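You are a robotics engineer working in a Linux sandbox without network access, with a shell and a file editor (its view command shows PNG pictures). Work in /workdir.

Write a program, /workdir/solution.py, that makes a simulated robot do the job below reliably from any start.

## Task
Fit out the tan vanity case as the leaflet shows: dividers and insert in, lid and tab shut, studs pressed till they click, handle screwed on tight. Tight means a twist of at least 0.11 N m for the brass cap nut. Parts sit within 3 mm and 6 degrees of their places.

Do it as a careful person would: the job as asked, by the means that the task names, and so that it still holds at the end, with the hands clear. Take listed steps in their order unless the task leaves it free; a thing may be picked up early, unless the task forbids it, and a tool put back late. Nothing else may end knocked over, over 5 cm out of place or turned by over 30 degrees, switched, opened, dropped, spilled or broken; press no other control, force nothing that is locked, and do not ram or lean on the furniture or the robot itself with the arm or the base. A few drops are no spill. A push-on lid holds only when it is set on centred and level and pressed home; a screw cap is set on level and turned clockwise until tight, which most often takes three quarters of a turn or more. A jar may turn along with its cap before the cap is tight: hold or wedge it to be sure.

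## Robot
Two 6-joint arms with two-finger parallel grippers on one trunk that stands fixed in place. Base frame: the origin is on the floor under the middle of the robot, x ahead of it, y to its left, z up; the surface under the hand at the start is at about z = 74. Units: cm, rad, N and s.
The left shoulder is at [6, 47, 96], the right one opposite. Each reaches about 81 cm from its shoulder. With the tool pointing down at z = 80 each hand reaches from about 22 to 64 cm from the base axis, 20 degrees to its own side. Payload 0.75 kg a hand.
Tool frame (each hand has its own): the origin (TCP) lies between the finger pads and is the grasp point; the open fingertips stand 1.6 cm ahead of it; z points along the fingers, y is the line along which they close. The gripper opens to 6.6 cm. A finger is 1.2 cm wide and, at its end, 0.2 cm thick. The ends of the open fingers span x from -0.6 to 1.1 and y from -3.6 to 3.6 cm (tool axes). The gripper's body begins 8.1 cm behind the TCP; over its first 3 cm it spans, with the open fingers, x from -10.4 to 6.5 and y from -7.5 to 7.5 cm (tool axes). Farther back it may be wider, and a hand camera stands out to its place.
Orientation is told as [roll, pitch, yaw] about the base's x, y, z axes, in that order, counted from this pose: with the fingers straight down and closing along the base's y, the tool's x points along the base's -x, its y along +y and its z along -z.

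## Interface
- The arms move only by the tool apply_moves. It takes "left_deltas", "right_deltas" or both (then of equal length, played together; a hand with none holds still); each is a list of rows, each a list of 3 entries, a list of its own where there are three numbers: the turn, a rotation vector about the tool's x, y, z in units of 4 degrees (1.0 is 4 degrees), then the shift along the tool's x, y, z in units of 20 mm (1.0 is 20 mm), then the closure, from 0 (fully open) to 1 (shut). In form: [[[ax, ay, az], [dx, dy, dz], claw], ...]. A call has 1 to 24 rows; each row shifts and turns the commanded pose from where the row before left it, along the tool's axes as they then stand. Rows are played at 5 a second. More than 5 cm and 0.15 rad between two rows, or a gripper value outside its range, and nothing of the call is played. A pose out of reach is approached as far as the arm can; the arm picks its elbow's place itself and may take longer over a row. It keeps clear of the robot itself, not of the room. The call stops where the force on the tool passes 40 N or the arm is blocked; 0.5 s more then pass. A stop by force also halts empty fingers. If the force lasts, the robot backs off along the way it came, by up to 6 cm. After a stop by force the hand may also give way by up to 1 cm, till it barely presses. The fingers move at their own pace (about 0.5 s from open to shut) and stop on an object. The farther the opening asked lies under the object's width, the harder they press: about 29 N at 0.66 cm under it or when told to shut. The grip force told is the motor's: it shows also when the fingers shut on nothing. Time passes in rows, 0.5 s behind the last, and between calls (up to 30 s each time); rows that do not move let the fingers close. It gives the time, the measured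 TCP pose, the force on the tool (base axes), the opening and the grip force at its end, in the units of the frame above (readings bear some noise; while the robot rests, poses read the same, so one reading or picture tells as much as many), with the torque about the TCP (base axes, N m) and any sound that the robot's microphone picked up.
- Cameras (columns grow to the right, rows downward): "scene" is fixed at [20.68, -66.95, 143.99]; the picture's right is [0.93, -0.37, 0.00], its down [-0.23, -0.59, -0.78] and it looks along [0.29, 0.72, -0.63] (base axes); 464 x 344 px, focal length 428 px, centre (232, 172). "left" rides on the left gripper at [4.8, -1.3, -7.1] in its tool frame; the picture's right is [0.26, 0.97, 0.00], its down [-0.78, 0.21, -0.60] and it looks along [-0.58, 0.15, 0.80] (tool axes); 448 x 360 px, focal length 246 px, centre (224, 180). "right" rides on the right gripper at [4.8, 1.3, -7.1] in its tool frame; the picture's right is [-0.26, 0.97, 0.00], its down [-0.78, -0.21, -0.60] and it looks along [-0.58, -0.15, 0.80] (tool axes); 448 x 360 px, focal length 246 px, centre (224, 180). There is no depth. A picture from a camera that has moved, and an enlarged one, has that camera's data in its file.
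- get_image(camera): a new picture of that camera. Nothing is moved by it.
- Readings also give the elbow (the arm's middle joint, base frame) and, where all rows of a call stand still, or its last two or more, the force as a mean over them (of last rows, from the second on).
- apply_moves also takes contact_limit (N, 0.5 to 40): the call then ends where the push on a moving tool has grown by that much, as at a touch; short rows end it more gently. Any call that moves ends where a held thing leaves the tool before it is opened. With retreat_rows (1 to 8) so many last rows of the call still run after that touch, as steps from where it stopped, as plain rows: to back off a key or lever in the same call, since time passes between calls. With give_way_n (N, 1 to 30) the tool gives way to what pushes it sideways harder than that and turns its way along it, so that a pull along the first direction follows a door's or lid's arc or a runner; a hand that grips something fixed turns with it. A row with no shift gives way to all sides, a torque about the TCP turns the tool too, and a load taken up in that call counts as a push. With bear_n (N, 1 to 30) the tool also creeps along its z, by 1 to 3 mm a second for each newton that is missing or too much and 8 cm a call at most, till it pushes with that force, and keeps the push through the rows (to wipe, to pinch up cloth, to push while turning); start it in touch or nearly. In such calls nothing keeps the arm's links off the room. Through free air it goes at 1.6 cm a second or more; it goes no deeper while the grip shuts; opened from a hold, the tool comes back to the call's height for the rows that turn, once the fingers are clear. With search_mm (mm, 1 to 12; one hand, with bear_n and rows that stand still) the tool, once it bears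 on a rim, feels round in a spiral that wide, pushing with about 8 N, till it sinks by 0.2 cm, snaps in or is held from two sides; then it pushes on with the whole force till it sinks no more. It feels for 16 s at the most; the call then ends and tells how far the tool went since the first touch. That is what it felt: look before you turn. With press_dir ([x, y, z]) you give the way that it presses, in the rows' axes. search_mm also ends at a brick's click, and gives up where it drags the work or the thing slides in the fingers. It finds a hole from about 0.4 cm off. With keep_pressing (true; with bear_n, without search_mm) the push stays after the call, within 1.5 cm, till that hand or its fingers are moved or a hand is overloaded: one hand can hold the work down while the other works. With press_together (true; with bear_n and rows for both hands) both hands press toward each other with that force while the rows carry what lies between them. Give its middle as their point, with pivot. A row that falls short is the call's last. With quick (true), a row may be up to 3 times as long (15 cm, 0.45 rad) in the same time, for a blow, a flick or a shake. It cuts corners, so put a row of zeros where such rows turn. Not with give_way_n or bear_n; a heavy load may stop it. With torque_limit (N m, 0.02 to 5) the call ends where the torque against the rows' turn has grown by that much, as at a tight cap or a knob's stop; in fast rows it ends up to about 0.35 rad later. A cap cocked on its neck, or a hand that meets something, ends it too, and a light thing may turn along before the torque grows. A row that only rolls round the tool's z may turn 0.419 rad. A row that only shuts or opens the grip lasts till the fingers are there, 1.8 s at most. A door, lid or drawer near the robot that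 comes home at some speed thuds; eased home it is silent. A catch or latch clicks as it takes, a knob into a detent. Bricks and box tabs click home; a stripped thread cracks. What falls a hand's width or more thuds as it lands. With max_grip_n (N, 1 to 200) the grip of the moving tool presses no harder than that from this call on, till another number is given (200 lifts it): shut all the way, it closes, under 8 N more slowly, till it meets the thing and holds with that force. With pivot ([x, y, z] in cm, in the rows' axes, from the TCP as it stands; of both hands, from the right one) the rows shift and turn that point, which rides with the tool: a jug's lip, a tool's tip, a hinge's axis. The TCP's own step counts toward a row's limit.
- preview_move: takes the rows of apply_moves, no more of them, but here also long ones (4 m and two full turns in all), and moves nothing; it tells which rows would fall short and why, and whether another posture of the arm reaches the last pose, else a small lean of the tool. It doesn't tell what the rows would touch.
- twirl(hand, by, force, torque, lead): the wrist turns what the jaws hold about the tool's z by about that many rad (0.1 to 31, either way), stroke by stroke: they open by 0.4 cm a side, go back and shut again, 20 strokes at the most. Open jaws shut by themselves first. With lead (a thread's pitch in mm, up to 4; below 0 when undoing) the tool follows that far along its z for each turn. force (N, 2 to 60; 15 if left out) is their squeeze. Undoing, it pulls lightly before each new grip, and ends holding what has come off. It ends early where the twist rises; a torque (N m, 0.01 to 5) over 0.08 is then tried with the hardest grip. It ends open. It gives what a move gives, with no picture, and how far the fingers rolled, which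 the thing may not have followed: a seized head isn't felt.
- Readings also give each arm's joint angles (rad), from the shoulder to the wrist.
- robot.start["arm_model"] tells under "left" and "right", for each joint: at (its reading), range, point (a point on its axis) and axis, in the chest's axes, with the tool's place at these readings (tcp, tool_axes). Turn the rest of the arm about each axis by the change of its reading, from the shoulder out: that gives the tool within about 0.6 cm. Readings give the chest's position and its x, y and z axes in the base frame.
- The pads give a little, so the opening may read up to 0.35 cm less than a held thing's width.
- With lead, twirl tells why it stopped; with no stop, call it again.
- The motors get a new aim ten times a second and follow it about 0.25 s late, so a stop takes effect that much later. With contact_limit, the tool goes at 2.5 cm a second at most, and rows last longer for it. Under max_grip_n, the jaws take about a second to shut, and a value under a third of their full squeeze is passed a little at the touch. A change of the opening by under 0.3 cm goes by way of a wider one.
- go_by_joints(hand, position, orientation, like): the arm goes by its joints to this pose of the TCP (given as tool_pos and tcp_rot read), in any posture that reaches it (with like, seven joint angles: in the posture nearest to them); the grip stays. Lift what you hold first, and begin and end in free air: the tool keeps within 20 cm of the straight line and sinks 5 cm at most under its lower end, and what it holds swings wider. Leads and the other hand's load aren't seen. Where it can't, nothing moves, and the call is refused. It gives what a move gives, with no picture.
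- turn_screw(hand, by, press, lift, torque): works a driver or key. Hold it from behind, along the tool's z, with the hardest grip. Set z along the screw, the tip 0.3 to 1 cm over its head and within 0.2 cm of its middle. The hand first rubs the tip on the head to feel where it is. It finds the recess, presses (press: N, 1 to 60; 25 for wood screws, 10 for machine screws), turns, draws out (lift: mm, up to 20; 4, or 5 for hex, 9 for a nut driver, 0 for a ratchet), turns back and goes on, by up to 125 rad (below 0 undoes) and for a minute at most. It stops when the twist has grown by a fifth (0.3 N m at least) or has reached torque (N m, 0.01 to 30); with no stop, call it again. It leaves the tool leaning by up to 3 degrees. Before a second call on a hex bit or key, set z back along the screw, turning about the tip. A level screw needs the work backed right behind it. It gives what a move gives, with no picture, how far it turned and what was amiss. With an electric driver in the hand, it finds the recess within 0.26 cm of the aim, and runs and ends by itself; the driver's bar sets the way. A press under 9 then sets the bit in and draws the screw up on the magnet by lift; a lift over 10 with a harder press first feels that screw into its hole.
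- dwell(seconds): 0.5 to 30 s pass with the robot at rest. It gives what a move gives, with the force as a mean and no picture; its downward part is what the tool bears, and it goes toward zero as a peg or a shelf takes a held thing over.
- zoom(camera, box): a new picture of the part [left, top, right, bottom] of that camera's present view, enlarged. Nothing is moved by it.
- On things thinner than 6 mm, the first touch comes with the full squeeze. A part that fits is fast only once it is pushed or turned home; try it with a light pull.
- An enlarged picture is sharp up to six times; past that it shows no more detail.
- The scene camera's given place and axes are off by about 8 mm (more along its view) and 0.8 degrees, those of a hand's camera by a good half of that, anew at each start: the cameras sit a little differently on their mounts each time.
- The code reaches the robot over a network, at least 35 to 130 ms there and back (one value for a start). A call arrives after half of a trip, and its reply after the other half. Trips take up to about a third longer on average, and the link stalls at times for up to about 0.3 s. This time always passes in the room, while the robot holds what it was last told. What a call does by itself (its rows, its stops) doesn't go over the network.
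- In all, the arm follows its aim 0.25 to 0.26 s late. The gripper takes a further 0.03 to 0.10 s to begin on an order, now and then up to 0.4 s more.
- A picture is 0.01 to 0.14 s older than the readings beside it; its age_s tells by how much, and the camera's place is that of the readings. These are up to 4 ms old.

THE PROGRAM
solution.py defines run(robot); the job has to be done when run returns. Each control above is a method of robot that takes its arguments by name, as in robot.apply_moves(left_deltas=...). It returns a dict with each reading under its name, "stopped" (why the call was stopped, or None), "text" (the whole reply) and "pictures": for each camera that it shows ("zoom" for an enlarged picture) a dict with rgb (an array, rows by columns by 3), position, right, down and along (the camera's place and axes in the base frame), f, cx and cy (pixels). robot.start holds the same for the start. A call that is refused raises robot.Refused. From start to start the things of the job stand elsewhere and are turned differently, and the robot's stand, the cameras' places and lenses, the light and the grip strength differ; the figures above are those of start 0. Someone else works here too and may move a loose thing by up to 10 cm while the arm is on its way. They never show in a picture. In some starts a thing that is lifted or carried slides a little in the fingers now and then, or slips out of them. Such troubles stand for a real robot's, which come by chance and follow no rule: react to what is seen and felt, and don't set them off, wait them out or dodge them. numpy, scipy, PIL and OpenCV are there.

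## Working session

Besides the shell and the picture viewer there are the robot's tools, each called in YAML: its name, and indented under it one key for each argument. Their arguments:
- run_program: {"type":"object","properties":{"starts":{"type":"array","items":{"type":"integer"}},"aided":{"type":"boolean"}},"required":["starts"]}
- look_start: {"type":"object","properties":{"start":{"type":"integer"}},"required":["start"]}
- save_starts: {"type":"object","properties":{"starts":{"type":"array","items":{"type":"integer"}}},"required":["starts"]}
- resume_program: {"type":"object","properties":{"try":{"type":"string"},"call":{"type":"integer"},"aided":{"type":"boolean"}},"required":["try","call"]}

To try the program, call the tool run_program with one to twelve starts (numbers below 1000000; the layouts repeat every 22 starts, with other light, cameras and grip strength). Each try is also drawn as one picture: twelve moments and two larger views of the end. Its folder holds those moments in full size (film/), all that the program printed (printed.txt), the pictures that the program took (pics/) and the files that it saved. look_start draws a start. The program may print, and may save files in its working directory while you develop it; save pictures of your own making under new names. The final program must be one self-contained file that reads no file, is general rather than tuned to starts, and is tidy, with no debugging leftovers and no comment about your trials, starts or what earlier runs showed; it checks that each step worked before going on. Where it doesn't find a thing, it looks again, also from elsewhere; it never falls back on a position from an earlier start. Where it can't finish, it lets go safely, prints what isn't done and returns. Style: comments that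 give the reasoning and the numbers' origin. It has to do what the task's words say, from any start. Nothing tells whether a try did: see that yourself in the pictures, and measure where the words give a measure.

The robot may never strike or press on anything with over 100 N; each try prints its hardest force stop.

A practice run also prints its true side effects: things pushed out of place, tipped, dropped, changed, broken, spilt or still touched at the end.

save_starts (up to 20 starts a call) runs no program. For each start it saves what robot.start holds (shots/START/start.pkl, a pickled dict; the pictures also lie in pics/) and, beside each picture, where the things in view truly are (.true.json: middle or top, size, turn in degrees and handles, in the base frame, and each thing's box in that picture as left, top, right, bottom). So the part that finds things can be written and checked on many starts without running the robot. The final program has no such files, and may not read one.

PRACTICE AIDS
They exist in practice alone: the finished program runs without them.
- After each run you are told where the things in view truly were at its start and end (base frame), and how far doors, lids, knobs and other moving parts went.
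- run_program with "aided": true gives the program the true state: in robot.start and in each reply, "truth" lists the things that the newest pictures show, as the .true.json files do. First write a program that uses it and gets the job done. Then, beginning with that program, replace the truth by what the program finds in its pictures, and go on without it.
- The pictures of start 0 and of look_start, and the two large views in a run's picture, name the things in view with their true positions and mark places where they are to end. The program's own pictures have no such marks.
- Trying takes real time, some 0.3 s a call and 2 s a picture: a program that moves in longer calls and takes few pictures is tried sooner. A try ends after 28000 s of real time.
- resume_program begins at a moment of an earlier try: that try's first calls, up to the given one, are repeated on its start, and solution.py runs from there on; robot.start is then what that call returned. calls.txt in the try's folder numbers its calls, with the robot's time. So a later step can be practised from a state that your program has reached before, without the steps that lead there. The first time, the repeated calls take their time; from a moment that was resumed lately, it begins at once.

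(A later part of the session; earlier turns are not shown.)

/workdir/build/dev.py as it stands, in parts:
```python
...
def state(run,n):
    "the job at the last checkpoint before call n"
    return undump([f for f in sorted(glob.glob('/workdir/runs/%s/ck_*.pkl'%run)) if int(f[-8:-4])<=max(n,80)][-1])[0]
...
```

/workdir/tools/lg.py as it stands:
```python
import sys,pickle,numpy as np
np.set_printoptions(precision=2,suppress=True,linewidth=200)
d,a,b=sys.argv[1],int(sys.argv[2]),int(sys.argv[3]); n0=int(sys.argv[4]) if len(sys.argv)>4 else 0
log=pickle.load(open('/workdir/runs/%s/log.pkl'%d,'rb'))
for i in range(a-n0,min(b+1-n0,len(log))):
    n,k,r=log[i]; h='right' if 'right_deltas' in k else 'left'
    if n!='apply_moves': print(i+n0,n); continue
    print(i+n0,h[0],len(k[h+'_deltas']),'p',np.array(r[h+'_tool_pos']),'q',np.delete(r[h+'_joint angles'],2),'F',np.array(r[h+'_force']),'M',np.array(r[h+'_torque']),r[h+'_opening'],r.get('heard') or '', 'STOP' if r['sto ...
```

View /workdir/runs/047_start88/film.png

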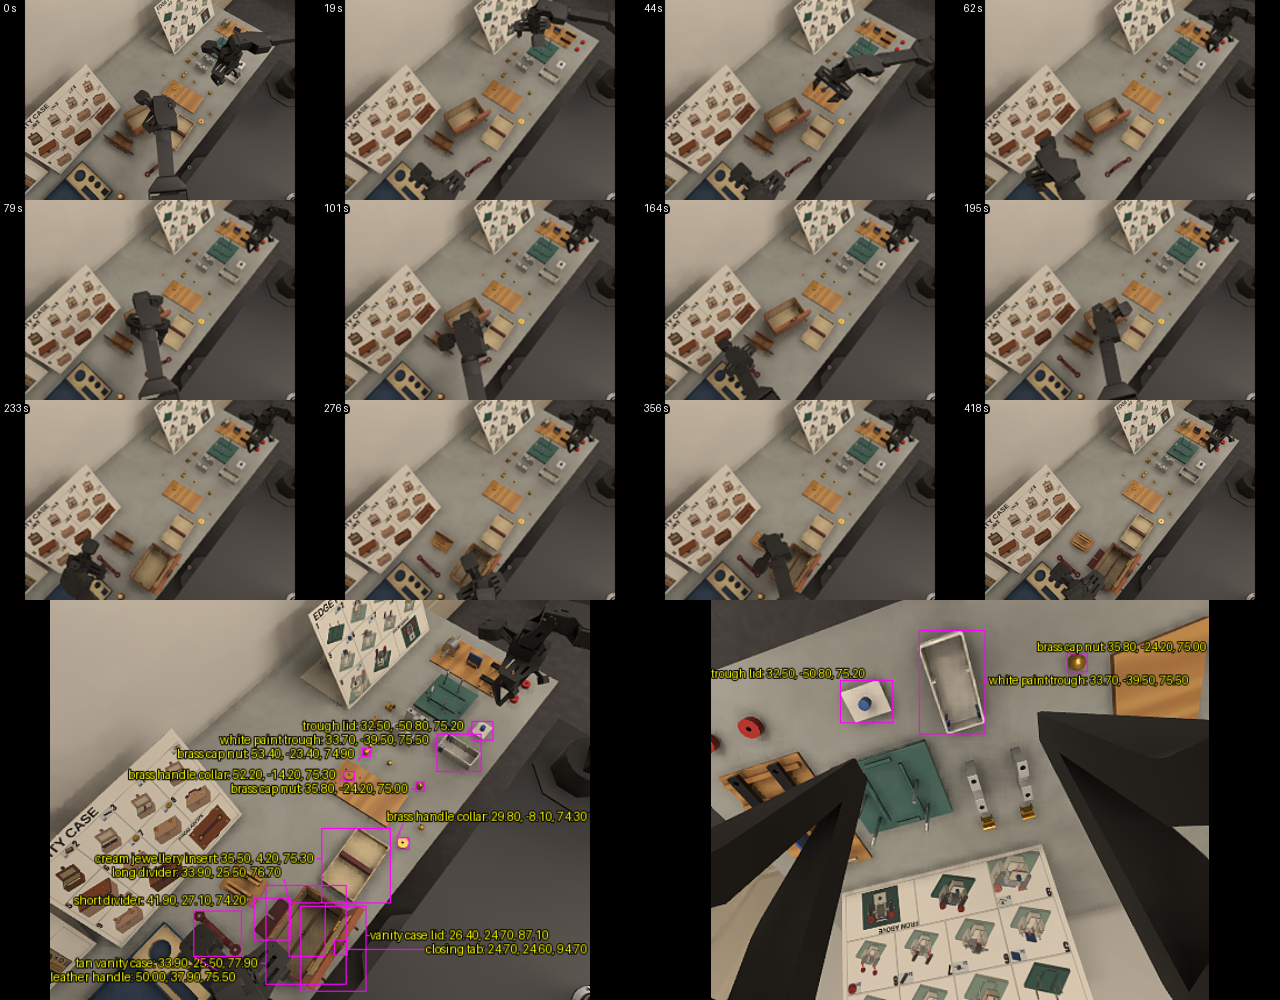

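```bash
cd /workdir; cat src/75_case*; python tools/lg.py 047_start88 169 175 | cut -c1-300; grep -h "left the tool" runs/*/out.txt | grep -v '^#' | cut -d: -f1 | sort | uniq -c; ls runs | wc -l
```

```text
# ---------------------------------------------------------------- the case itself

# The open case is pinched by a wall, above the ribs of the grooves, or else by the edge of its lid.
CASE_GRIPS = [(0.5, pinches([(x, -5.22, 6.3) for x in (0, -2, 2, -5, 5)], (0, 180), SLANTS, 1.0)),
              (0.5, pinches([(x, y, 6.3) for x in (-8.7, 8.7) for y in (0.5, -1, -3)], (90, 270), SLANTS, 1.0)),
              (1.4, hinged(HINGE, LID_OPEN) @ pose(rx(np.pi / 2), [0, -4.7, 8.5])
               @ pinches([(-3.2, 0, 0), (3.2, 0, 0)], (0, 180), SLANTS[:5], 1.0))]
BALANCE = np.array([0, 2.5, 7])       # the open case's centre of mass, reckoned from its shape
CARRY = 5.5                           # the case is carried this high, so that its sagging end clears the small parts
# The case weighs about 6 N. The shoulder's motor stalls with it where the wrist's reach and 0.4 of the case's
# add up to 75 cm.
MOST_BURDEN = 72
CASE_SKIN = np.vstack([OPEN.skin, CASE_FLOOR])
TAB_GRIP = np.array([0, -5.74, 6.7])  # the middle of the tab's straight sides
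LID_LEANS = [(-10, 35), (10, 45), (-25, 15), (10, 25), (0, 10), (-30, -10)]


def lid_arcs(lid=LID_OPEN, tab=TAB_OPEN):
    """Ways, in the case's frame, for fingertips that hold the tab by its sides and lead the lid shut.
    The tab turns between them, so the hand's own lean at the start and at the end is free."""
    share = np.linspace(0, 1, 13)
    places = [moved(hinged(HINGE, lid * (1 - s)) @ hinged(TAB_HINGE, min(tab + s * lid, 100 * DEG)), [TAB_GRIP])[0]
              for s in share]                               # the tab's hinge stops at 100 degrees
    return np.array([pose(rx((first + (last - first) * share) * DEG) @ rz(heading * DEG) @ DOWN, places)
                     for heading in (90, 270) for first, last in LID_LEANS])


def tab_sweeps():
    """Ways for shut fingertips that fold the tab down and push it onto its stud. They lean away from the
    case by more than they taper, so that only their ends touch."""
    places = [(0, y, z) for y, z in ((-8.4, 11.5), (-8.3, 9), (-8.0, 7.6), (-7.5, 6.3), (-7.0, 5.6), (-5.9, 5.6))]
    return np.array([pose(rx(lean * DEG) @ ry(side * DEG) @ rz(heading * DEG) @ DOWN, places)
                     for heading, lean in ((0, 29), (90, 29), (180, 29), (270, 29)) for side in (0, -20, 20)])


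TAB_SWEEPS = tab_sweeps()
# All that the left hand must do at the case. Each task is a choice of ways, each way a run of poses.
PLUMB = pose(rz(np.array([0, 90, 180, 270]) * DEG) @ DOWN)[:, None]
TASKS = ([np.hstack([ways[:, :1] @ shift(z=-HOVER), ways]) for ways in (lid_arcs()[:, ::4], TAB_SWEEPS[:, ::5])]
         + [pose(rx(5 * DEG), [(0, 0, 5), (0, 0, 14)]) @ PLUMB[::2], pose(p=[(0, 0, 4), (0, 0, 14)]) @ PLUMB[3:]]
         + [pose(p=[(*at, 13)]) @ PLUMB[::2] for at in HOLES + POSTS + POSTS])


class CaseHandler(Handler):
    """Moves the case within reach and shuts it."""

    def awkwardness(self, T, margin=0.8):
        """How hard the job would be with the case at each of the poses T. It may end up a margin farther away
        than meant, and turned by 4 degrees for each cm of that."""
        cost, far = np.zeros(len(T)), pose(p=margin * unit((T[:, :3, 3] - self.left.shoulder) * [1, 1, 0])) @ T
        for task, swing in itertools.product(TASKS[::-1], pose(rz(margin * np.array([-4, 4]) * DEG))):
            able = cost < 30
            if able.any():
                cost[able] += strain(self.left.solve(far[able, None, None] @ swing @ task)).max(2).min(1) / 4
        # The hand's body needs room round the case, and more in front of the tab.
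        halo = moved(T, [*ring(1, 20, sides=12) * [15, 12, 1], (0, -14, 10), (0, -18, 16)])
        return cost + ((3 - self.bench.distance(halo, [])) ** 2).sum(1) / 4

    def hemming(self, T):
        """How much the clutter round the case would add to that."""
        cost = 0
        for task in TASKS:
            hands = T[:, None, None] @ task
            free, hemmed = strain(self.left.solve(hands)), self.bench.effort(self.left, hands, 3.0, [])
            cost += np.subtract(*[np.minimum(costs.max(2).min(1), 60) for costs in (hemmed, free)]) / 2
        return cost

    def barring(self, part, T):
        """How much harder a loose part would be to take with the case at each of the poses T."""
        arms = [self.left] if kind_of(part) in STOOD else self.arms
        choices = [(cost + 1.5 * (arm is self.right), moved(part.T @ G, hand_skin(opening))) for arm in arms
                   for cost, G, opening in zip(*self.grips(arm, part, self.bench.others(part, self.case)))]
        if not choices:
            return 0.0
        costs, hands = map(np.array, zip(*choices))
        bulk = OPEN_BULK if kind_of(part) in (LONG, SHORT, INSERT) else BULK
        free = [Thing(bulk, place).distance(hands, 1.5).min(1) > 1.2 for place in T]
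        return np.where(free, costs - costs.min(), 15).min(1)

    def case_move(self, worth):
        """The best place for the case, the grip, its width, the way and the parts that lie in it. None if that would
        make the job easier by less than worth."""
        arm, case, bench = self.left, self.case, self.bench
        x, y, heading = np.mgrid[26:58:2.0, 2:44:2.0, 0:360:12].reshape(3, -1)
        T = pose(rz(heading * DEG), np.c_[x, y, np.full(len(x), case.T[2, 3])])
        T = T[abs(norm(T[:, :2, 3] - arm.shoulder[:2]) - 42) < 11]
        T = np.vstack([[case.T], T[bench.bareness(moved(T, BODY.skin)).min(1) > 1]])
        cost, crowding = self.awkwardness(T) + 0.03 * norm((T - case.T)[:, :3, 3]), {}
        price = {part: 2.5 + 3.5 * (part.shape is INSERT) + 8 * part.troubles
                 for part in self.loose(HANDLE, INSERT, *BRASSES)}
        for thing in bench.others(case, *self.fitted):
            room = np.r_[4, thing.distance(moved(T[1:], CASE_SKIN), 4.0).min(1)]
            crowding[thing] = room < (1.8 if thing.shape in BRASSES else 1.2)
            cost += np.where(crowding[thing], price.get(thing, np.inf), 0.15 * (4 - room) ** 2)
        places = np.r_[0, 1 + np.argsort(cost[1:])[:500]]
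        cost = cost[places] + self.hemming(T[places])
        cost += sum(self.barring(part, T[places]) * ~crowding[part][places] for part in self.loose(*GRIPS)) / 2
        widths = np.concatenate([np.full(len(G), width) for width, G in CASE_GRIPS])
        G = np.vstack([G for _, G in CASE_GRIPS])
        # The case would swing about the line between the fingers, the more the farther its mass is beside it.
        swing = np.cross(BALANCE - G[:, :3, 3], G[:, :3, 1])[:, 2]
        own = (swing / 2.5) ** 2 + 2 * (widths > 1) + (tilt_of(G @ pose(DOWN)) / 0.6) ** 2
        own += self.visit(arm, case.T @ G, 3.2, bench.things, 0) + np.maximum(self.burden(case.T, G) - MOST_BURDEN, 0) / 3
        G, widths, own = G[np.isfinite(own)], widths[np.isfinite(own)], own[np.isfinite(own)]
        if not len(G):
            return None
        total = cost[:, None] + own / 2 + strain(arm.solve(T[places, None] @ G))
        total[~(self.burden(shift(z=CARRY) @ T[places, None], G) < MOST_BURDEN)] = np.inf
        lowest, best = cost[0] - worth, None
        for k, g in zip(*np.unravel_index(np.argsort(total, axis=None)[:250], total.shape)):
            if total[k, g] + 0.5 >= lowest:
                break
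            way, crossed = self.case_way(T[places[k]], G[g])
            blockers = [part for part in price if crowding[part][places[k]]]
            crossed = [part for part in crossed if part not in blockers]
            if way is not None and total[k, g] + sum(map(price.get, crossed)) < lowest:
                lowest = total[k, g] + sum(map(price.get, crossed))
                best = T[places[k]], G[g], widths[g], way, blockers + crossed
        note("case move", cost[0], lowest, best and Thing(OPEN, best[0]), best and best[1][:3, 3], *(best[4] if best else []))
        return best

    def burden(self, T, G):
        """A measure of the load on the shoulder with the case at the poses T, held at G."""
        lever = norm((moved(T, [BALANCE])[..., 0, :] - self.left.shoulder)[..., :2])
        return self.left.reach(np.nan_to_num(self.left.solve(T @ G), nan=0.8)) + 0.4 * lever

    def case_way(self, goal, G):
        """Poses that take the case to a goal, or None, and the loose parts that lie in that way. The case is
        drawn nearer till the arm can lift it, and then carried level, just over the small parts."""
        arm, movable = self.left, self.loose(HANDLE, INSERT, *BRASSES)
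        inward, share = unit((arm.shoulder - self.case.middle) * [1, 1, 0]), np.linspace(0, 1, 25)
        # It hangs askew by up to 10 degrees, away from the grip.
        sagging = CASE_SKIN - 0.18 * np.outer((CASE_SKIN - G[:3, 3]) @ unit((BALANCE - G[:3, 3]) * [1, 1, 0]), UP)
        best = None, []
        for veer in (0, 0.6, -0.6):
            drag = pose(p=np.outer(np.arange(16), rz(veer) @ inward)) @ self.case.T
            drag = drag[:1 + (self.burden(shift(z=CARRY) @ drag, G) > MOST_BURDEN).sum()]
            ends = shift(z=CARRY) @ np.array([drag[-1], goal])
            q, step = arm.solve(ends @ G), (ends[1] - ends[0])[:3, 3]
            if np.isnan(q).any() or veer and len(drag) == 1:
                continue
            # It turns the way round that the last joint allows.
            spin = yaw_of(inv(ends[0]) @ ends[1])
            spin += 2 * np.pi * np.round((np.diff(q[:, 5] - q[:, 0])[0] - spin) / (2 * np.pi))
            for bow, rise, late in itertools.product((0, 4, -4), (0, 3), (1, 2.5, 0.5)):
                bend = np.outer(np.sqrt(np.sin(np.pi * share)), bow * unit(np.cross(UP, step)) + rise * UP)
                T = pose(rz(spin * share ** late) @ ends[0, :3, :3], ends[0, :3, 3] + np.outer(share, step) + bend)
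                if self.burden(T, G).max() > MOST_BURDEN + 1.5 or not abs(np.diff(arm.solve(T @ G), axis=0)).max() < 1:
                    continue
                skin = np.vstack([moved(shift(z=0.7) @ drag[1:], CASE_SKIN), moved(T[2:], sagging)])
                if self.bench.distance(skin, self.bench.others(self.case, *self.fitted, *movable)).min() > 0.4:
                    crossed = [part for part in movable if part.distance(skin, 0.5).min() < 0.3]
                    if best[0] is None or len(crossed) < len(best[1]):
                        best = (drag, T), crossed
                    if not crossed:
                        return best
        return best

    def bring_case(self, worth):
        """Stand the case where the left hand can do all that follows with its fingers pointing down."""
        for _ in range(6):            # first clear its way, part by part
            self.seek_missed()
            move = self.case_move(worth)
            if move is None:
                return
            goal, G, width, (drag, carry), blockers = move
            if not blockers:
                return self.carry_case(G, width, drag, carry)
            part = self.confirm(blockers[0])
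            if part:
                self.relay(part, [Thing(OPEN, T) for T in (drag[-1], *between(drag[-1], goal, 8))])
        raise Setback("the case's way is not clear")

    def carry_case(self, G, width, drag, carry):
        """Take the case at the grip G and lead it through the poses of its way."""
        arm, planned = self.left, self.case.T
        self.find_case()
        if norm((self.case.T - planned)[:3, 3]) > 0.7:
            raise Setback("the case has moved")
        goal, (drag, carry) = shift(z=-CARRY) @ carry[-1], [arm.solve(T @ G) for T in (drag, carry)]
        self.pick(arm, self.case, G, width + 2.2, width)
        try:
            arm.play(arm.aims_along(np.vstack([drag[1:], carry[0]]), 0.6, fine=True))
            arm.glide(arm.tip(carry[0]))                # makes up for the sag under the load
            arm.play(arm.aims_along(carry, 0.9, fine=True))
            if not self.lower_case():                   # a small part must have been overlooked there
                self.missed[STUD] = goal[:3, 3]
                arm.play(arm.aims_along(carry[::-1], 0.9, fine=True))
        finally:
            self.release_case()
        self.find_case()
        if self.awkwardness(self.case.T[None], 0.2)[0] > self.awkwardness(goal[None])[0] + 4:
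            raise Setback("the case did not get to its place")

    def lower_case(self):
        """Set the held case down, and tell whether it got as far as the table."""
        arm = self.left
        T = arm.tip() @ arm.hold
        T = pose(rz(yaw_of(T)), [*T[:2, 3], self.case.T[2, 3]]) @ inv(arm.hold)
        for _ in range(3):            # as the table takes the load over, the arm springs up again
            if arm.tip()[2, 3] > T[2, 3] + 0.2:
                arm.glide(shift(z=-0.1) @ T, 0.4)
                note("down", arm.tip()[:3, 3] - T[:3, 3], arm.reply["left_force"])
        return arm.tip()[2, 3] < T[2, 3] + 0.4

    def release_case(self):
        self.lower_case()
        self.let_go(self.left)
        self.put_case(self.case.T)

    def easiest(self, ways, opening, things):
        """Of ways in the case's frame, the one that the left hand follows most easily, in the base frame."""
        T = self.case.T @ ways
        cost = self.bench.effort(self.left, T, opening, things).max(1) + 0.1 * np.arange(len(T)) / len(T)
        cost += strain(self.left.solve(T[:, 0] @ shift(z=-HOVER)))
        cost[abs(np.diff(self.left.solve(T), axis=1)).max((1, 2), initial=0) > 1] = np.inf
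        if np.isinf(cost.min()):
            raise Setback("the left hand can't get at the case")
        note("way", cost.argmin(), cost.min())
        return T[cost.argmin()]

    def read_case(self):
        """Look at the case and tell the angles at which its lid and tab stand."""
        before, base = self.case.shape, hinged(HINGE, LID_OPEN * (self.case.shape is OPEN))
        self.bench.things.append(Thing(OPEN_BULK, self.case.T))       # the hand keeps clear of a lid that may be up
        try:
            views = self.bench.inspect(self.use(self.left), Thing(TAB, self.case.T @ base @ hinged(TAB_HINGE, 1)), 2, 30)
        finally:
            self.bench.things.pop()
        if before is not OPEN:
            trials = [Thing(shape, self.case.T) for shape in (OPEN, TABLESS)]
            scores = [fit(trial, views, self.bench.others(self.case), [0.6, 0.6, *STILL[2:5], 0.08], 1.2) for trial in trials]
            note("read case", np.array(scores), trials[1])
            if max(scores) < SEEN:
                self.find_case()
                raise Setback("the case has moved")
            self.put_case(trials[np.argmax(scores)].T)

        def swung(shape, base, hinge, angles):
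            trials = [Thing(shape, base @ hinged(hinge, angle * DEG)) for angle in angles]
            scores = [fit(trial, views, known, [0.1, 0.15, 0.15, 0.3 / shape.radius, 0.01, 0.01], 0.5) for trial in trials]
            note("swung", np.array(scores))
            known.append(trials[np.argmax(scores)])
            return -turn_vector((inv(base) @ known[-1].T)[:3, :3])[0]

        known = [Thing(BODY, self.case.T)]
        lid = swung(BARE_LID, self.case.T, HINGE, (0, 102, 96, 90, 84, 78, 72, 66))
        tab = swung(TAB, self.case.T @ hinged(HINGE, lid), TAB_HINGE, range(0, 101, 14))
        note("angles", lid / DEG, tab / DEG)
        self.case.shape = OPEN if lid > 0.5 else AJAR if tab > 0.1 else SHUT
        return lid, tab

    def shut_lid(self, again):
        arm = self.use(self.left)
        if self.case.shape is OPEN:
            self.find_case()
            if again:
                self.bring_case(12)
        angles = self.read_case()
        if self.case.shape is not OPEN:
            return
        arc = self.easiest(lid_arcs(*angles), 4.6, self.bench.others(self.case, *self.fitted))
        arm.opening = 4.8
        self.bench.go(arm, arc[0] @ shift(z=-HOVER))
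        arm.glide(arc[0], 0.8)
        arm.settle(arc[0], 0.12, 4)
        try:
            # A light grip lets the tab turn between the fingers.
            if not 2.4 < arm.grip(0, max_grip_n=5) < 3.2:
                raise Setback("the fingers missed the tab")
            self.case.shape = AJAR
            arm.play(arm.aims_along(arm.solve(arc), 0.6, fine=True))
            note("lid", arm.gap, arm.tip()[:3, 3] - arc[-1, :3, 3])
            arm.glide(shift(z=-1.0) @ arc[-1], 0.3)
        finally:
            arm.grip(4.6, max_grip_n=200)
        arm.glide(arm.tip() @ shift(z=-HOVER), 0.8)
        self.read_case()
        if self.case.shape is OPEN:
            raise Setback("the lid is still open")

    def shut_tab(self, again):
        arm = self.use(self.left)
        if again:
            self.find_case()
        sweep = self.easiest(TAB_SWEEPS, 0, self.bench.others(self.case, *self.fitted) + [Thing(TABLESS, self.case.T)])
        arm.opening, arm.heard = 0, ""
        self.bench.go(arm, sweep[0])
        arm.play(arm.aims_along(arm.solve(sweep[:-1]), 0.5, fine=True))
        arm.settle(sweep[-2], 0.15, 3)
        for T in between(sweep[-2], sweep[-1], 0.25)[1:]:
            if "click" not in arm.heard:
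                arm.nudge(T)
                note("tab", moved(inv(self.case.T), [arm.tip()[:3, 3]]))
        clicked = "click" in arm.heard
        arm.glide(sweep[-3] @ shift(z=-HOVER), 0.8)
        self.case.shape = SHUT
        self.read_case()
        if not (clicked or again and self.case.shape is SHUT):
            raise Setback("the tab did not click")
        self.case.shape = SHUT
169 l 2 p [52.42 23.36 79.03] q [ 0.56  0.66  1.56 -0.35  0.69  0.97] F [-5.7  2.8  3.8] M [0.1  0.11 0.06] 2.2  
170 l 1 p [52.56 23.3  79.05] q [ 0.56  0.66  1.56 -0.35  0.69  0.97] F [-2.2  1.1  2.4] M [0.08 0.17 0.1 ] 0.31  
171 l 6 p [52.55 23.38 82.02] q [ 0.55  0.6   1.55 -0.32  0.75  0.92] F [ 0.  -1.  -4.1] M [-0.07 -0.14 -0.07] 0.31  
172 l 17 p [46.35 26.82 94.08] q [ 0.54  0.29  1.61 -0.19  1.13  0.09] F [-0.3 -0.3  1.2] M [-0.04 -0.14 -0.03] 0.31  
173 l 17 p [41.16 26.46 90.61] q [ 0.53  0.31  1.68 -0.01  1.23 -1.1 ] F [-2.4  0.7 -0.1] M [0.05 0.16 0.02] 0.0 thud STOP
174 l 14 p [ 24.45  30.01 102.61] q [ 0.81 -0.49  2.17 -0.09  1.26  0.42] F [ 3.8 -3.6  1.9] M [0.12 0.02 0.  ] 6.6  
175 zoom
      1 50 tight tip [33.83 19.19 84.68] F [-0.1, 0.7, 3.2] Mz -0.01 op 0.0  stopped in row 1 (left hand)
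      2 cap nut 2
      1 collar 1
      5 collar 2
      1 stopped in row 1 (left hand)
      4 the insert
      2 the lid
      1 the short divider
129
```

```bash
cd /workdir; sed -n '/^def find/,/^def brass_spots/p' src/55_find.py; cat build/harness.py; cat tools/dev
```

```text
def find(shapes, views, known, box, tilts=(0,)):
    """The thing of one of these shapes that best explains what the views show in a box, or None."""
    cell = 0.5 if shapes[0].radius < 11 else 0.8
    votes, best, top, tried = [votes_for(core, views, known, box, cell) for core in shapes[0].cores], None, 0, []

    def refine(thing, count, reach):
        lean = 0.02 if tilt_of(thing.T) < 0.1 else 0.15
        shown = best_views(views, thing.middle, known, count) if len(views) > count else views
        thing.quality = fit(thing, shown, known, [reach] * 3 + [lean, lean, 0.15], reach)
        return thing.quality

    for _ in range(3):                # something else of its colour may draw all the first guesses
        before = tried[:]
        for tilt, shape in itertools.product(tilts, shapes):
            if tilt != 0 and best and best.quality > 0.62:
                break
            for score, T in guesses(shape, votes, tilt, before):
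                tried.append(Thing(shape.cores[-1], T))
                if score > 0.12 and score / 2 + 0.75 > top:
                    thing = Thing(shape, T)
                    merit = refine(thing, 4, 2 * cell) + score / 2 - 0.05 * (tilt != 0)   # in doubt, it stands upright
                    if merit > top:
                        best, top = thing, merit
        if best and refine(best, 10, 1.5 * cell) > 0.4:
            break
    return best if best and best.quality > 0.25 else None


def brass_spots(views, known, box):
"""Development wrapper: logs calls, compares estimates with the truth, saves checkpoints."""
import pickle,sys,traceback,time,os
import numpy as np, lib
from lib import *
def _reg():
    r={k:v for k,v in vars(lib).items() if isinstance(v,lib.Shape)}; r.update({'STOOD%d'%i:v for i,v in enumerate(lib.STOOD.values())}); return r
def dump(o,f):
    ids={id(v):k for k,v in _reg().items()}
    class P(pickle.Pickler):
        def persistent_id(s,x): return 'robot' if isinstance(x,Log) else ids.get(id(x))
    with open(f,'wb') as h: P(h).dump(o)
def undump(f,robot=None):
    r=_reg(); r['robot']=robot
    class U(pickle.Unpickler):
        def persistent_load(s,k): return r[k]
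    return U(open(f,'rb')).load()
LET={STUD:'S',NUT:'N',COLLAR:'C',LONG:'Lo',SHORT:'Sh',INSERT:'In',HANDLE:'Ha',OPEN:'Ca',AJAR:'Ca',SHUT:'Ca'}
TRUE={'S':('corner stud',.85),'N':('cap nut',1),'C':('collar',.35),'Lo':('long divider',2.2),'Sh':('short divider',2.2),'In':('insert',1.3),'Ha':('leather handle',1.5),'Ca':('vanity case',3.9)}
class Log:
    def __init__(s, robot):
        s.robot = robot; s.start = robot.start; s.Refused = robot.Refused; s.n0=0
        s.log = [('start', {}, s.strip(robot.start))]; s.truth=robot.start.get('truth'); s.t=0
    def strip(s, r):
        r = dict(r); r['pictures'] = {k: {a: b for a, b in v.items() if a != 'rgb'} for k, v in r.get('pictures', {}).items()}
        return r
    def __getattr__(s, n):
        if n.startswith('__'): raise AttributeError(n)
        def f(**k):
            r = getattr(s.robot, n)(**k); s.log.append((n, k, s.strip(r))); s.truth=r.get('truth') or s.truth; s.t=r.get('time',s.t)
            if r.get('stopped') or r.get('heard'): s.note('!!',r.get('stopped') or '',r.get('heard') or '')
            return r
        return f
    def fmt(s,a):
        if isinstance(a,lib.Thing):
            k=LET.get(kind_of(a),'?'); n,h=TRUE.get(k,('??',0)); c=moved(a.T,[[0,0,h]])[0]; o='%s%s y%.1f t%.0f'%(k,s.fmt(c),yaw_of(a.T)/DEG,tilt_of(a.T)/DEG)
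            l=[t for t in s.truth or [] if t['name'].endswith(n)]
            if l:
                t=min(l,key=lambda t:norm(c-t['centre'])); o+=' (true %s y%s t%s)'%(s.fmt(np.array(t['centre'])),t.get('yaw',''),t.get('tilt',''))
            return o
        if isinstance(a,np.ndarray): return '['+' '.join(('%.2f'%x).rstrip('0').rstrip('.') for x in a.ravel())+']'
        return '%.2f'%a if isinstance(a,float) else str(a)
    def note(s,*a): print('#%d %.0fs'%(s.n0+len(s.log)-1,s.t),*map(s.fmt,a))
def main(robot,body):
    L=Log(robot); out=sys.stdout; sys.stdout=open('out.txt','w',buffering=1); lib.note=L.note
    def checkpoint(job,tag):
        n=L.n0+len(L.log)-1; dump((job,L.start),'ck_%04d.pkl'%n); L.note('=====',tag,'cpu %.0f'%time.process_time()); pickle.dump(L.log,open('log.pkl','wb'))
    lib.checkpoint=checkpoint
    ch=lib.Handler.check_hold
    def check_hold(job,arm,view):
        dump((view,job.bench.things,L.truth,job.case),'hold_%04d.pkl'%(L.n0+len(L.log)-1)); return ch(job,arm,view)
    lib.Handler.check_hold=check_hold
    try: body(L)
    except Exception: print(traceback.format_exc()[-1800:])
    finally: L.note('end cpu %.0f'%time.process_time()); pickle.dump(L.log,open('log.pkl','wb')); sys.stdout=out
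def resume(L,f):
    job,L.start=undump(f,L); L.n0=int(f[-8:-4]); job.__dict__.setdefault("failed_grips",[]); job.__dict__.setdefault("missed",{}); return job
def job(robot,skip=(),only=None,ck=None,first=None,last=None,tries=3,go_on=True,pre=None,post=None):
    lib.cv2.setNumThreads(1)
    def body(L):
        if ck:
            f=ck
            if not isinstance(ck,str):   # several candidates: the one whose arm stands as this robot's
                q=np.array(robot.start['left_joint angles'])[JOINTS]; f=min(ck,key=lambda f:abs(undump('/workdir/runs/'+f)[0].left.q-q).max())
            J=resume(L,'/workdir/runs/'+f); k0=J.at if first is None else first
        else: J=lib.Job(L); k0=0
        if pre: pre(J)
        for k,(name,step) in enumerate(J.steps()):
            if k<k0 or k in skip or (last is not None and k>last): continue
            J.at=k
            if k: lib.checkpoint(J,'%d %s'%(k,name))
            if not J.attempt(name,step,tries):
                L.note('FAILED',name)
                if k in (0,1,5) or not go_on: break
                if not J.attempt('hands',lambda again:J.empty_hands(),2): break
        J.at=99; lib.checkpoint(J,'end'); J.attempt('hands',lambda again:J.empty_hands(),2)
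        if post: post(J,L)
    main(robot,body)

def leftovers(J,L):
    for k,p in enumerate(J.loose(*BRASSES)[:3]):
        if p in J.bench.things and p.middle[1]<-10 and tilt_of(p.T)>.5:
            views=J.bench.inspect(J.use(J.nearer(p.middle)),p); dump((views,J.bench.things,p,L.truth),'left_%d.pkl'%k)

def drops(poses,kind=INSERT):
    "drop the part at poses in the case's frame, and fetch it again each time"
    def post(J,L):
        arm=J.left; seats=pose(p=RELEASES.get(kind,LID_TOP)*UP)@likenesses(kind)
        for x,y,z,yaw in poses:
            def step(again):
                if again: J.find_case()
                if not arm.load: J.fetch(kind,seats)
                T=J.case.T@pose(rz(yaw*DEG),[x,y,z])@likenesses(kind)@inv(arm.hold)
                J.bench.go(arm,T[np.nan_to_num(abs(arm.solve(T)-arm.q).max(1),nan=9).argmin()])
            lib.checkpoint(J,'drop %s'%[x,y,z,yaw])
            if not J.attempt('drop',step,4): return
            arm.grip(3.0); arm.play(np.array([arm.aim]*2)) if hasattr(arm,'aim') and 0 else None; arm.grip(0); L.note('dropped',arm.gap); J.recover()
            J.attempt('case',lambda again:J.find_case(),2)
        lib.checkpoint(J,'last'); J.attempt('insert',partial(J.fit_inside,INSERT),4)
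    return post

def watch_release(J):
    "open and draw back in steps, with pictures from the scene camera"
    def let_go(self,arm):
        part=arm.load; L=arm.robot; p=L.start['pictures']['scene']; d=part.middle-p['position']; u=np.array([d@p['right'],d@p['down']])/(d@p['along'])*p['f']+[p['cx'],p['cy']]
        def look(tag):
            L.zoom(camera='scene',box=[int(x) for x in np.r_[u-[48,30],u+[48,42]]]); L.get_image(camera=arm.name); L.note(tag,arm.gap,arm.tip()[:3,3],arm.tip()[:3,2],arm.reply[arm.name+'_force'],part)
        part.T,arm.load=arm.tip()@arm.hold,None
        look('down'); arm.press(0,2); look('eased')
        for o in (1.0,2.0,3.0,4.0): arm.grip(o); look('open')
        for _ in range(3): arm.glide(arm.tip()@shift(z=-1.2),0.7); look('back')
        raise SystemError
    lib.Handler.let_go=let_go
#!/bin/bash
# freeze the library and write a development solution.py:  tools/dev "<python expr options>"
cd /workdir; tools/mk; d=/workdir/frozen/$(date +%H%M%S); mkdir -p $d; cp build/lib.py build/harness.py $d/
cat > solution.py <<F
import os,sys
for k in ('OMP_NUM_THREADS','OPENBLAS_NUM_THREADS','MKL_NUM_THREADS'): os.environ[k]='1'
sys.path.insert(0,'$d')
import harness
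S=int(os.getcwd().split("start")[-1].split("_")[0]) if "start" in os.getcwd() else -1
def run(robot): harness.job(robot,$1)
F
python -c "import ast;ast.parse(open('build/lib.py').read())" && python -m pyflakes build/lib.py 2>/dev/null | grep -v "'note'"
echo $d
```

```bash
cd /workdir; tools/o 047_start80 125 235 | cut -c1-200; echo ...; tools/o 047_start80 715 756 | cut -c1-200
```

```text
#125 241s down [-0.04 0.03 0.28] [-10.5, 7.7, 11.5]
#126 242s down [0.03 -0.02 0.28] [-10.2, 8.1, 16.4]
#127 243s down [0.04 -0.02 0.27] [-10.1, 7.2, 16.1]
#134 254s case 0.62 [-0.59 -0.68 -2.05 0.19 -0.08 -0.34] Ca[44.4 17.97 77.9] y178.9 t0
#134 254s ===== 2 the long divider cpu 56
#138 263s confirm 0.67 Lo[44.2 33.43 76.8] y-6.0 t0
#138 263s fetch 1.51 0.00
#140 266s hover 0.42 [-0.26 0.25 0.02 -0.24 0.02 -0.11] Lo[44.18 33.46 76.8] y-6.1 t0
#143 270s settle 1 [0.17 -0.47 -1.19 -0.02 0.12 0.05]
#144 270s grip 0.27
#147 275s hold [0.4 0.34 0.3 0.29 0.3 0.26 -0.09] [0.17 0.46 -0.68] Lo[44.22 18.12 85.44] y-0.7 t3
#147 275s case 0.75 [0.02 0.46 0.34 -0 0.01 -0.08] Ca[44.41 18.02 77.93] y178.8 t0
#151 280s settle 3 [0.55 0.21 0.52 -0.39 -0.06 0.04]
#155 285s worked 0.27 [2.22 -0.68 2.47 -0.26 -0.93 -0.49] [0.7, -1.7, 5.9]
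#156 285s hold [0.29 0.31 0.27 0.32 0.27 -0.06 -0.09] [-3.69 -0.05 -6.78] Lo[44.67 18.12 82.95] y-1.3 t9
#158 290s worked -0.08 [0.28 0.39 -0.79 0.28 -0.04 -0.05] [-7.0, 4.1, 4.3]
#158 290s settle 0 [0.26 0.26 -0.77 0.28 -0.04 -0.05]
#159 291s worked 0.38 [-1.46 0.27 3.93 -0.06 0.43 0.19] [-0.7, 1.5, 12.5]
#162 295s worked 0.38 [1.21 -1.79 3.77 -0.03 -0.19 -0.3] [-6.2, 4.7, 11.5]
#163 295s hold [0.15 0.13 0.05 0.25 0.1 0.25 -0.08] [-13.14 -0.04 -22.27] Lo[44.98 17.96 80.37] y0.4 t23
the long divider: the long divider caught on the way in
#169 310s case 0.48 [6.11 -2.92 -0.26 0.14 0.08 -0.79] Ca[45.02 17.72 77.9] y178.0 t0
#171 316s hold [0.39 0.36 0.32 0.36 0.3 -0.05 0.18] [-0.07 -0.01 -0.1] Lo[44.99 17.92 85.59] y-1.7 t4
#171 316s case 0.69 [0.2 0.43 0.53 -0 0.04 -0.15] Ca[45.04 17.78 77.96] y177.9 t0
#177 322s settle 5 [0.73 -1.07 -0.01 0.23 -0.06 -0.05]
#182 329s worked 0.70 [6.45 -0.98 7.94 -0.62 -1.75 0.02] [-8.6, 3.9, -1.8]
#183 329s hold [0.35 0.32 0.28 0.28 0.26 -0.08 0.11] [-0.04 0.03 -0.29] Lo[45.59 17.88 83.58] y-1.8 t5
#184 329s hold [0.36 0.33 0.29 0.27 0.26 -0.08 0.13] [-0.05 -0.02 -0.14] Lo[45.59 17.88 83.58] y-1.6 t5
the long divider: the long divider caught on the way in
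#190 344s case 0.46 [-0.46 -0.38 -0.55 0.2 0.06 0.17] Ca[45 17.72 77.9] y178.1 t0
#192 349s hold [0.42 0.39 0.35 0.3 0.32 -0.06 0.19] [0 -0.03 -0.09] Lo[45.17 17.83 85.47] y-2.0 t4
#192 349s case 0.70 [0.62 0.19 0.8 0 0.03 -0.24] Ca[45.06 17.76 77.98] y177.8 t0
#197 355s settle 4 [0.44 -0.14 -0.18 0.12 -0.08 -0.07]
the long divider: out of the left arm's reach
#202 367s case 0.44 [-0.77 -0.14 -0.53 0.18 0.17 0.15] Ca[44.99 17.73 77.93] y178.0 t0
#205 374s hold [0.25 0.23 0.18 0.15 0.18 -0.1 0.03] [0.08 -0.07 -0.1] Lo[45.12 17.82 85.89] y177.9 t4
#205 374s case 0.72 [-0.07 0.74 0.14 -0.01 0.01 0.05] Ca[44.97 17.82 77.94] y178.0 t0
#208 378s settle 2 [-0.44 0.13 -0.12 -0.09 0.03 0.13]
#211 382s worked 0.05 [-1.84 0.15 0.42 0.22 0.5 0.05] [-4.4, 3.5, 2.5]
#212 382s hold [0.34 0.32 0.27 0.23 0.25 -0.08 0.06] [-0.04 0.02 -0.06] Lo[44.84 17.98 82.78] y178.1 t4
#214 385s worked 0.01 [-0.42 0.42 0.1 0.25 0.1 0.01] [-2.9, 1.1, 5.1]
#214 385s settle 0 [-0.38 0.3 0.12 0.25 0.1 0.01]
#216 387s worked 0.14 [1.08 -0.61 1.41 -0.26 -0.19 0.11] [-1.1, -0.8, 5.7]
#217 388s worked 0.07 [1.01 -0.45 0.73 -0.38 -0.29 0.17] [-0.1, -0.8, 5.3]
#218 388s hold [0.36 0.34 0.3 0.25 0.27 -0.04 0.13] [-0.09 -0.04 0.05] Lo[45.1 17.93 80.1] y178.2 t4
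#225 401s case 0.59 [0.48 -0.91 0.13 0.11 -0.06 -0.55] Ca[45.02 17.72 77.96] y177.5 t0
#225 401s sits [0.52 0.52 0.52 0.02 0.09 0.15] [-0.5 0.12 -0.74] 0.41 Lo[45.07 17.71 76.68] y177.7 t0
#225 401s ===== 3 the short divider cpu 59
#230 411s confirm 0.53 Sh[43.73 29.08 76.81] y174.0 t0
#230 411s fetch 2.18 20.00
#233 418s hover 0.53 [-0.31 -0.46 0.02 -0.29 0.07 -0.02] Sh[43.7 29.05 76.82] y174.0 t0
...
#720 1200s case 0.71 [0.17 1.66 0.33 -0.03 0.02 -2.08] Ca[44.72 18.11 77.97] y175.2 t0
#720 1200s sits [0.41 0.42] [-0.18 -0.31 0.33] 0.32 N[50.7 17.64 85.4] y-155.2 t0
#720 1200s ===== 15 cap nut 2 cpu 83
#724 1207s confirm 0.84 N[58.51 2.99 75.04] y0.1 t1
#724 1207s there [np.float64(0.85)] N[58.52 2.99 75.04] y0.0 t1
#724 1207s fetch inf False
cap nut 2: neither hand can take the cap nut
#728 1215s confirm 0.85 N[58.5 2.99 75.06] y0.0 t1
#728 1215s there [np.float64(0.85)] N[58.5 3 75.06] y0.0 t1
#728 1215s fetch inf False
cap nut 2: neither hand can take the cap nut
#732 1222s confirm 0.86 N[58.51 3 75.02] y-0.0 t1
#732 1222s there [np.float64(0.86)] N[58.51 3 75.02] y0.0 t1
#732 1222s fetch inf False
cap nut 2: neither hand can take the cap nut
#737 1235s confirm 0.38 N[52.05 -35.03 74.46] y1.5 t96
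#737 1235s there [np.float64(0.36)] N[52.27 -35.27 74.83] y-1.2 t86
#750 1272s confirm 0.84 N[58.52 3 75.04] y0.1 t1
#750 1272s there [np.float64(0.85)] N[58.52 2.99 75.04] y0.1 t1
#750 1272s fetch inf False
cap nut 2: neither hand can take the cap nut
#754 1278s confirm 0.86 N[58.53 2.97 74.99] y0.2 t1
#754 1278s there [np.float64(0.86)] N[58.53 2.97 74.99] y0.2 t1
#754 1278s fetch inf False
cap nut 2: neither hand can take the cap nut
#754 1278s FAILED cap nut 2
#754 1278s ===== end cpu 101
#755 1284s end cpu 101
```

```bash
cd /workdir; python tools/lg.py 047_start80 146 163 | cut -c1-170;  python tools/lg.py 047_start80 176 183 | cut -c1-170; cd build; python - <<'E'
from dev import *
J=state('047_start80',720)
J=J[0] if isinstance(J,tuple) else J
print(J.left.limits)
E
sed -n 1,200p dev.py | grep -n "^def " 
```

```text
146 l 11 p [46.55 17.59 87.69] q [0.58 0.55 1.4  0.12 1.12 0.54] F [-6.1  4.1  0.6] M [ 0.11  0.14 -0.05] 0.27  
147 get_image
148 l 4 p [46.87 17.67 87.13] q [0.56 0.59 1.35 0.17 1.18 0.49] F [-7.3  4.3 -0.5] M [-0.01 -0.23  0.03] 0.27  
149 l 2 p [46.86 17.63 87.2 ] q [0.56 0.59 1.35 0.17 1.18 0.49] F [ 3.9 -1.9 -1. ] M [0.05 0.05 0.03] 0.27  
150 l 2 p [46.86 17.63 87.2 ] q [0.56 0.59 1.35 0.17 1.18 0.49] F [ 5.  -2.7  0.8] M [ 0.07  0.21 -0.02] 0.27  
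151 l 2 p [46.83 17.69 87.12] q [0.56 0.59 1.35 0.17 1.18 0.49] F [ 5.9 -3.1  0.5] M [0.1  0.16 0.03] 0.27  
152 l 3 p [46.78 17.68 86.12] q [0.56 0.61 1.36 0.17 1.16 0.49] F [-0.4  0.4  1.9] M [ 0.07  0.13 -0.01] 0.27  
153 l 2 p [46.97 17.66 85.87] q [0.56 0.61 1.35 0.17 1.16 0.49] F [-9.   5.1  0.7] M [-0.08 -0.1   0.05] 0.27  
154 l 6 p [47.18 17.53 85.98] q [0.57 0.58 1.4  0.14 1.08 0.51] F [ 8.7 -6.2 -1.7] M [0.03 0.18 0.  ] 0.27  
155 l 4 p [46.94 17.65 85.23] q [0.58 0.58 1.44 0.13 1.04 0.5 ] F [ 0.7 -1.7  5.9] M [ 0.16 -0.16 -0.08] 0.27  
156 get_image
157 l 8 p [47.09 17.6  84.48] q [0.56 0.63 1.37 0.17 1.11 0.48] F [-6.1  3.8  8.7] M [-0.01 -0.48 -0.04] 0.27  
158 l 6 p [46.96 17.66 83.25] q [0.55 0.68 1.32 0.2  1.17 0.47] F [-7.   4.1  4.3] M [-0.03 -0.51  0.  ] 0.27  
159 l 3 p [46.84 17.68 82.71] q [0.55 0.69 1.33 0.21 1.16 0.46] F [-0.7  1.5 12.5] M [ 0.28  0.   -0.12] 0.27  
160 l 1 p [46.86 17.7  82.76] q [0.55 0.69 1.33 0.21 1.16 0.46] F [ 2.7 -2.  -2. ] M [-0.03  0.03  0.  ] 0.27  
161 l 4 p [46.86 17.88 82.72] q [0.55 0.68 1.34 0.21 1.15 0.48] F [-9.   6.4  6.3] M [-0.04 -0.04  0.  ] 0.27  
162 l 7 p [47.06 17.46 82.71] q [0.55 0.69 1.32 0.2  1.16 0.46] F [-6.2  4.7 11.5] M [ 0.09  0.2  -0.09] 0.27  
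163 get_image
176 l 2 p [47.8  17.3  86.75] q [0.48 1.08 0.54 0.39 1.97 0.48] F [ 5.4 -2.9  1.1] M [ 0.05  0.12 -0.07] 0.27  
177 l 2 p [47.75 17.3  86.42] q [0.48 1.09 0.54 0.39 1.96 0.47] F [ 7.2 -4.4  0.7] M [ 0.06  0.16 -0.05] 0.27  
178 l 3 p [47.79 17.29 85.82] q [0.48 1.09 0.56 0.39 1.94 0.47] F [16.6 -8.1  0. ] M [ 0.09  0.3  -0.09] 0.27  
179 l 3 p [48.35 17.24 85.6 ] q [0.48 1.11 0.5  0.39 1.95 0.46] F [-12.4   6.    4.4] M [-0.02 -0.39  0.06] 0.27  
180 l 6 p [48.22 17.39 85.22] q [0.48 1.02 0.68 0.36 1.82 0.44] F [15.8 -7.5 -0.1] M [ 0.04  0.12 -0.02] 0.27  
181 l 3 p [48.21 17.36 85.08] q [0.48 1.01 0.71 0.35 1.79 0.43] F [14.  -6.8  2.6] M [ 0.05 -0.02  0.01] 0.27  
182 l 2 p [48.31 17.3  85.21] q [0.48 1.   0.71 0.35 1.79 0.43] F [-8.6  3.9 -1.8] M [-0.05 -0.04  0.04] 0.27  
183 get_image
[[-3.05  3.05]
 [-1.82  1.22]
 [ 0.03  3.11]
 [-3.05  3.05]
 [-1.83  2.2 ]
 [-3.05  3.05]]
7:def TP(x,y,z,yaw=0,pit=0,rol=0): return pose(rz(yaw*DEG)@ry(pit*DEG)@rx(rol*DEG)@DOWN,[x,y,z])
9:def load(d,arms=None):
27:def survey(d,fresh=False):
38:def true_things(tr,case=OPEN):
46:def draw(v,things,k=2):
55:def sheet(ims,cols,f='/workdir/tmp/m.png'):
57:def tune(make,p0,sets,names=None,iters=4,reach=0.3,sig=0.15):
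81:def crop(v,p,h=3.5):
84:def mosaic(V,k=5):
92:def replay(run,h='left'):
102:def topmap(J,k=6,extra=()):
112:def state(run,n):
116:def views_of(run,a,b,J):
127:def notes(run,word):
129:def brief(t): return '%s%s t%d q%.2f'%(LET[kind_of(t)],t.middle.round(1),tilt_of(t.T)/DEG,t.quality) if t else '-'
```

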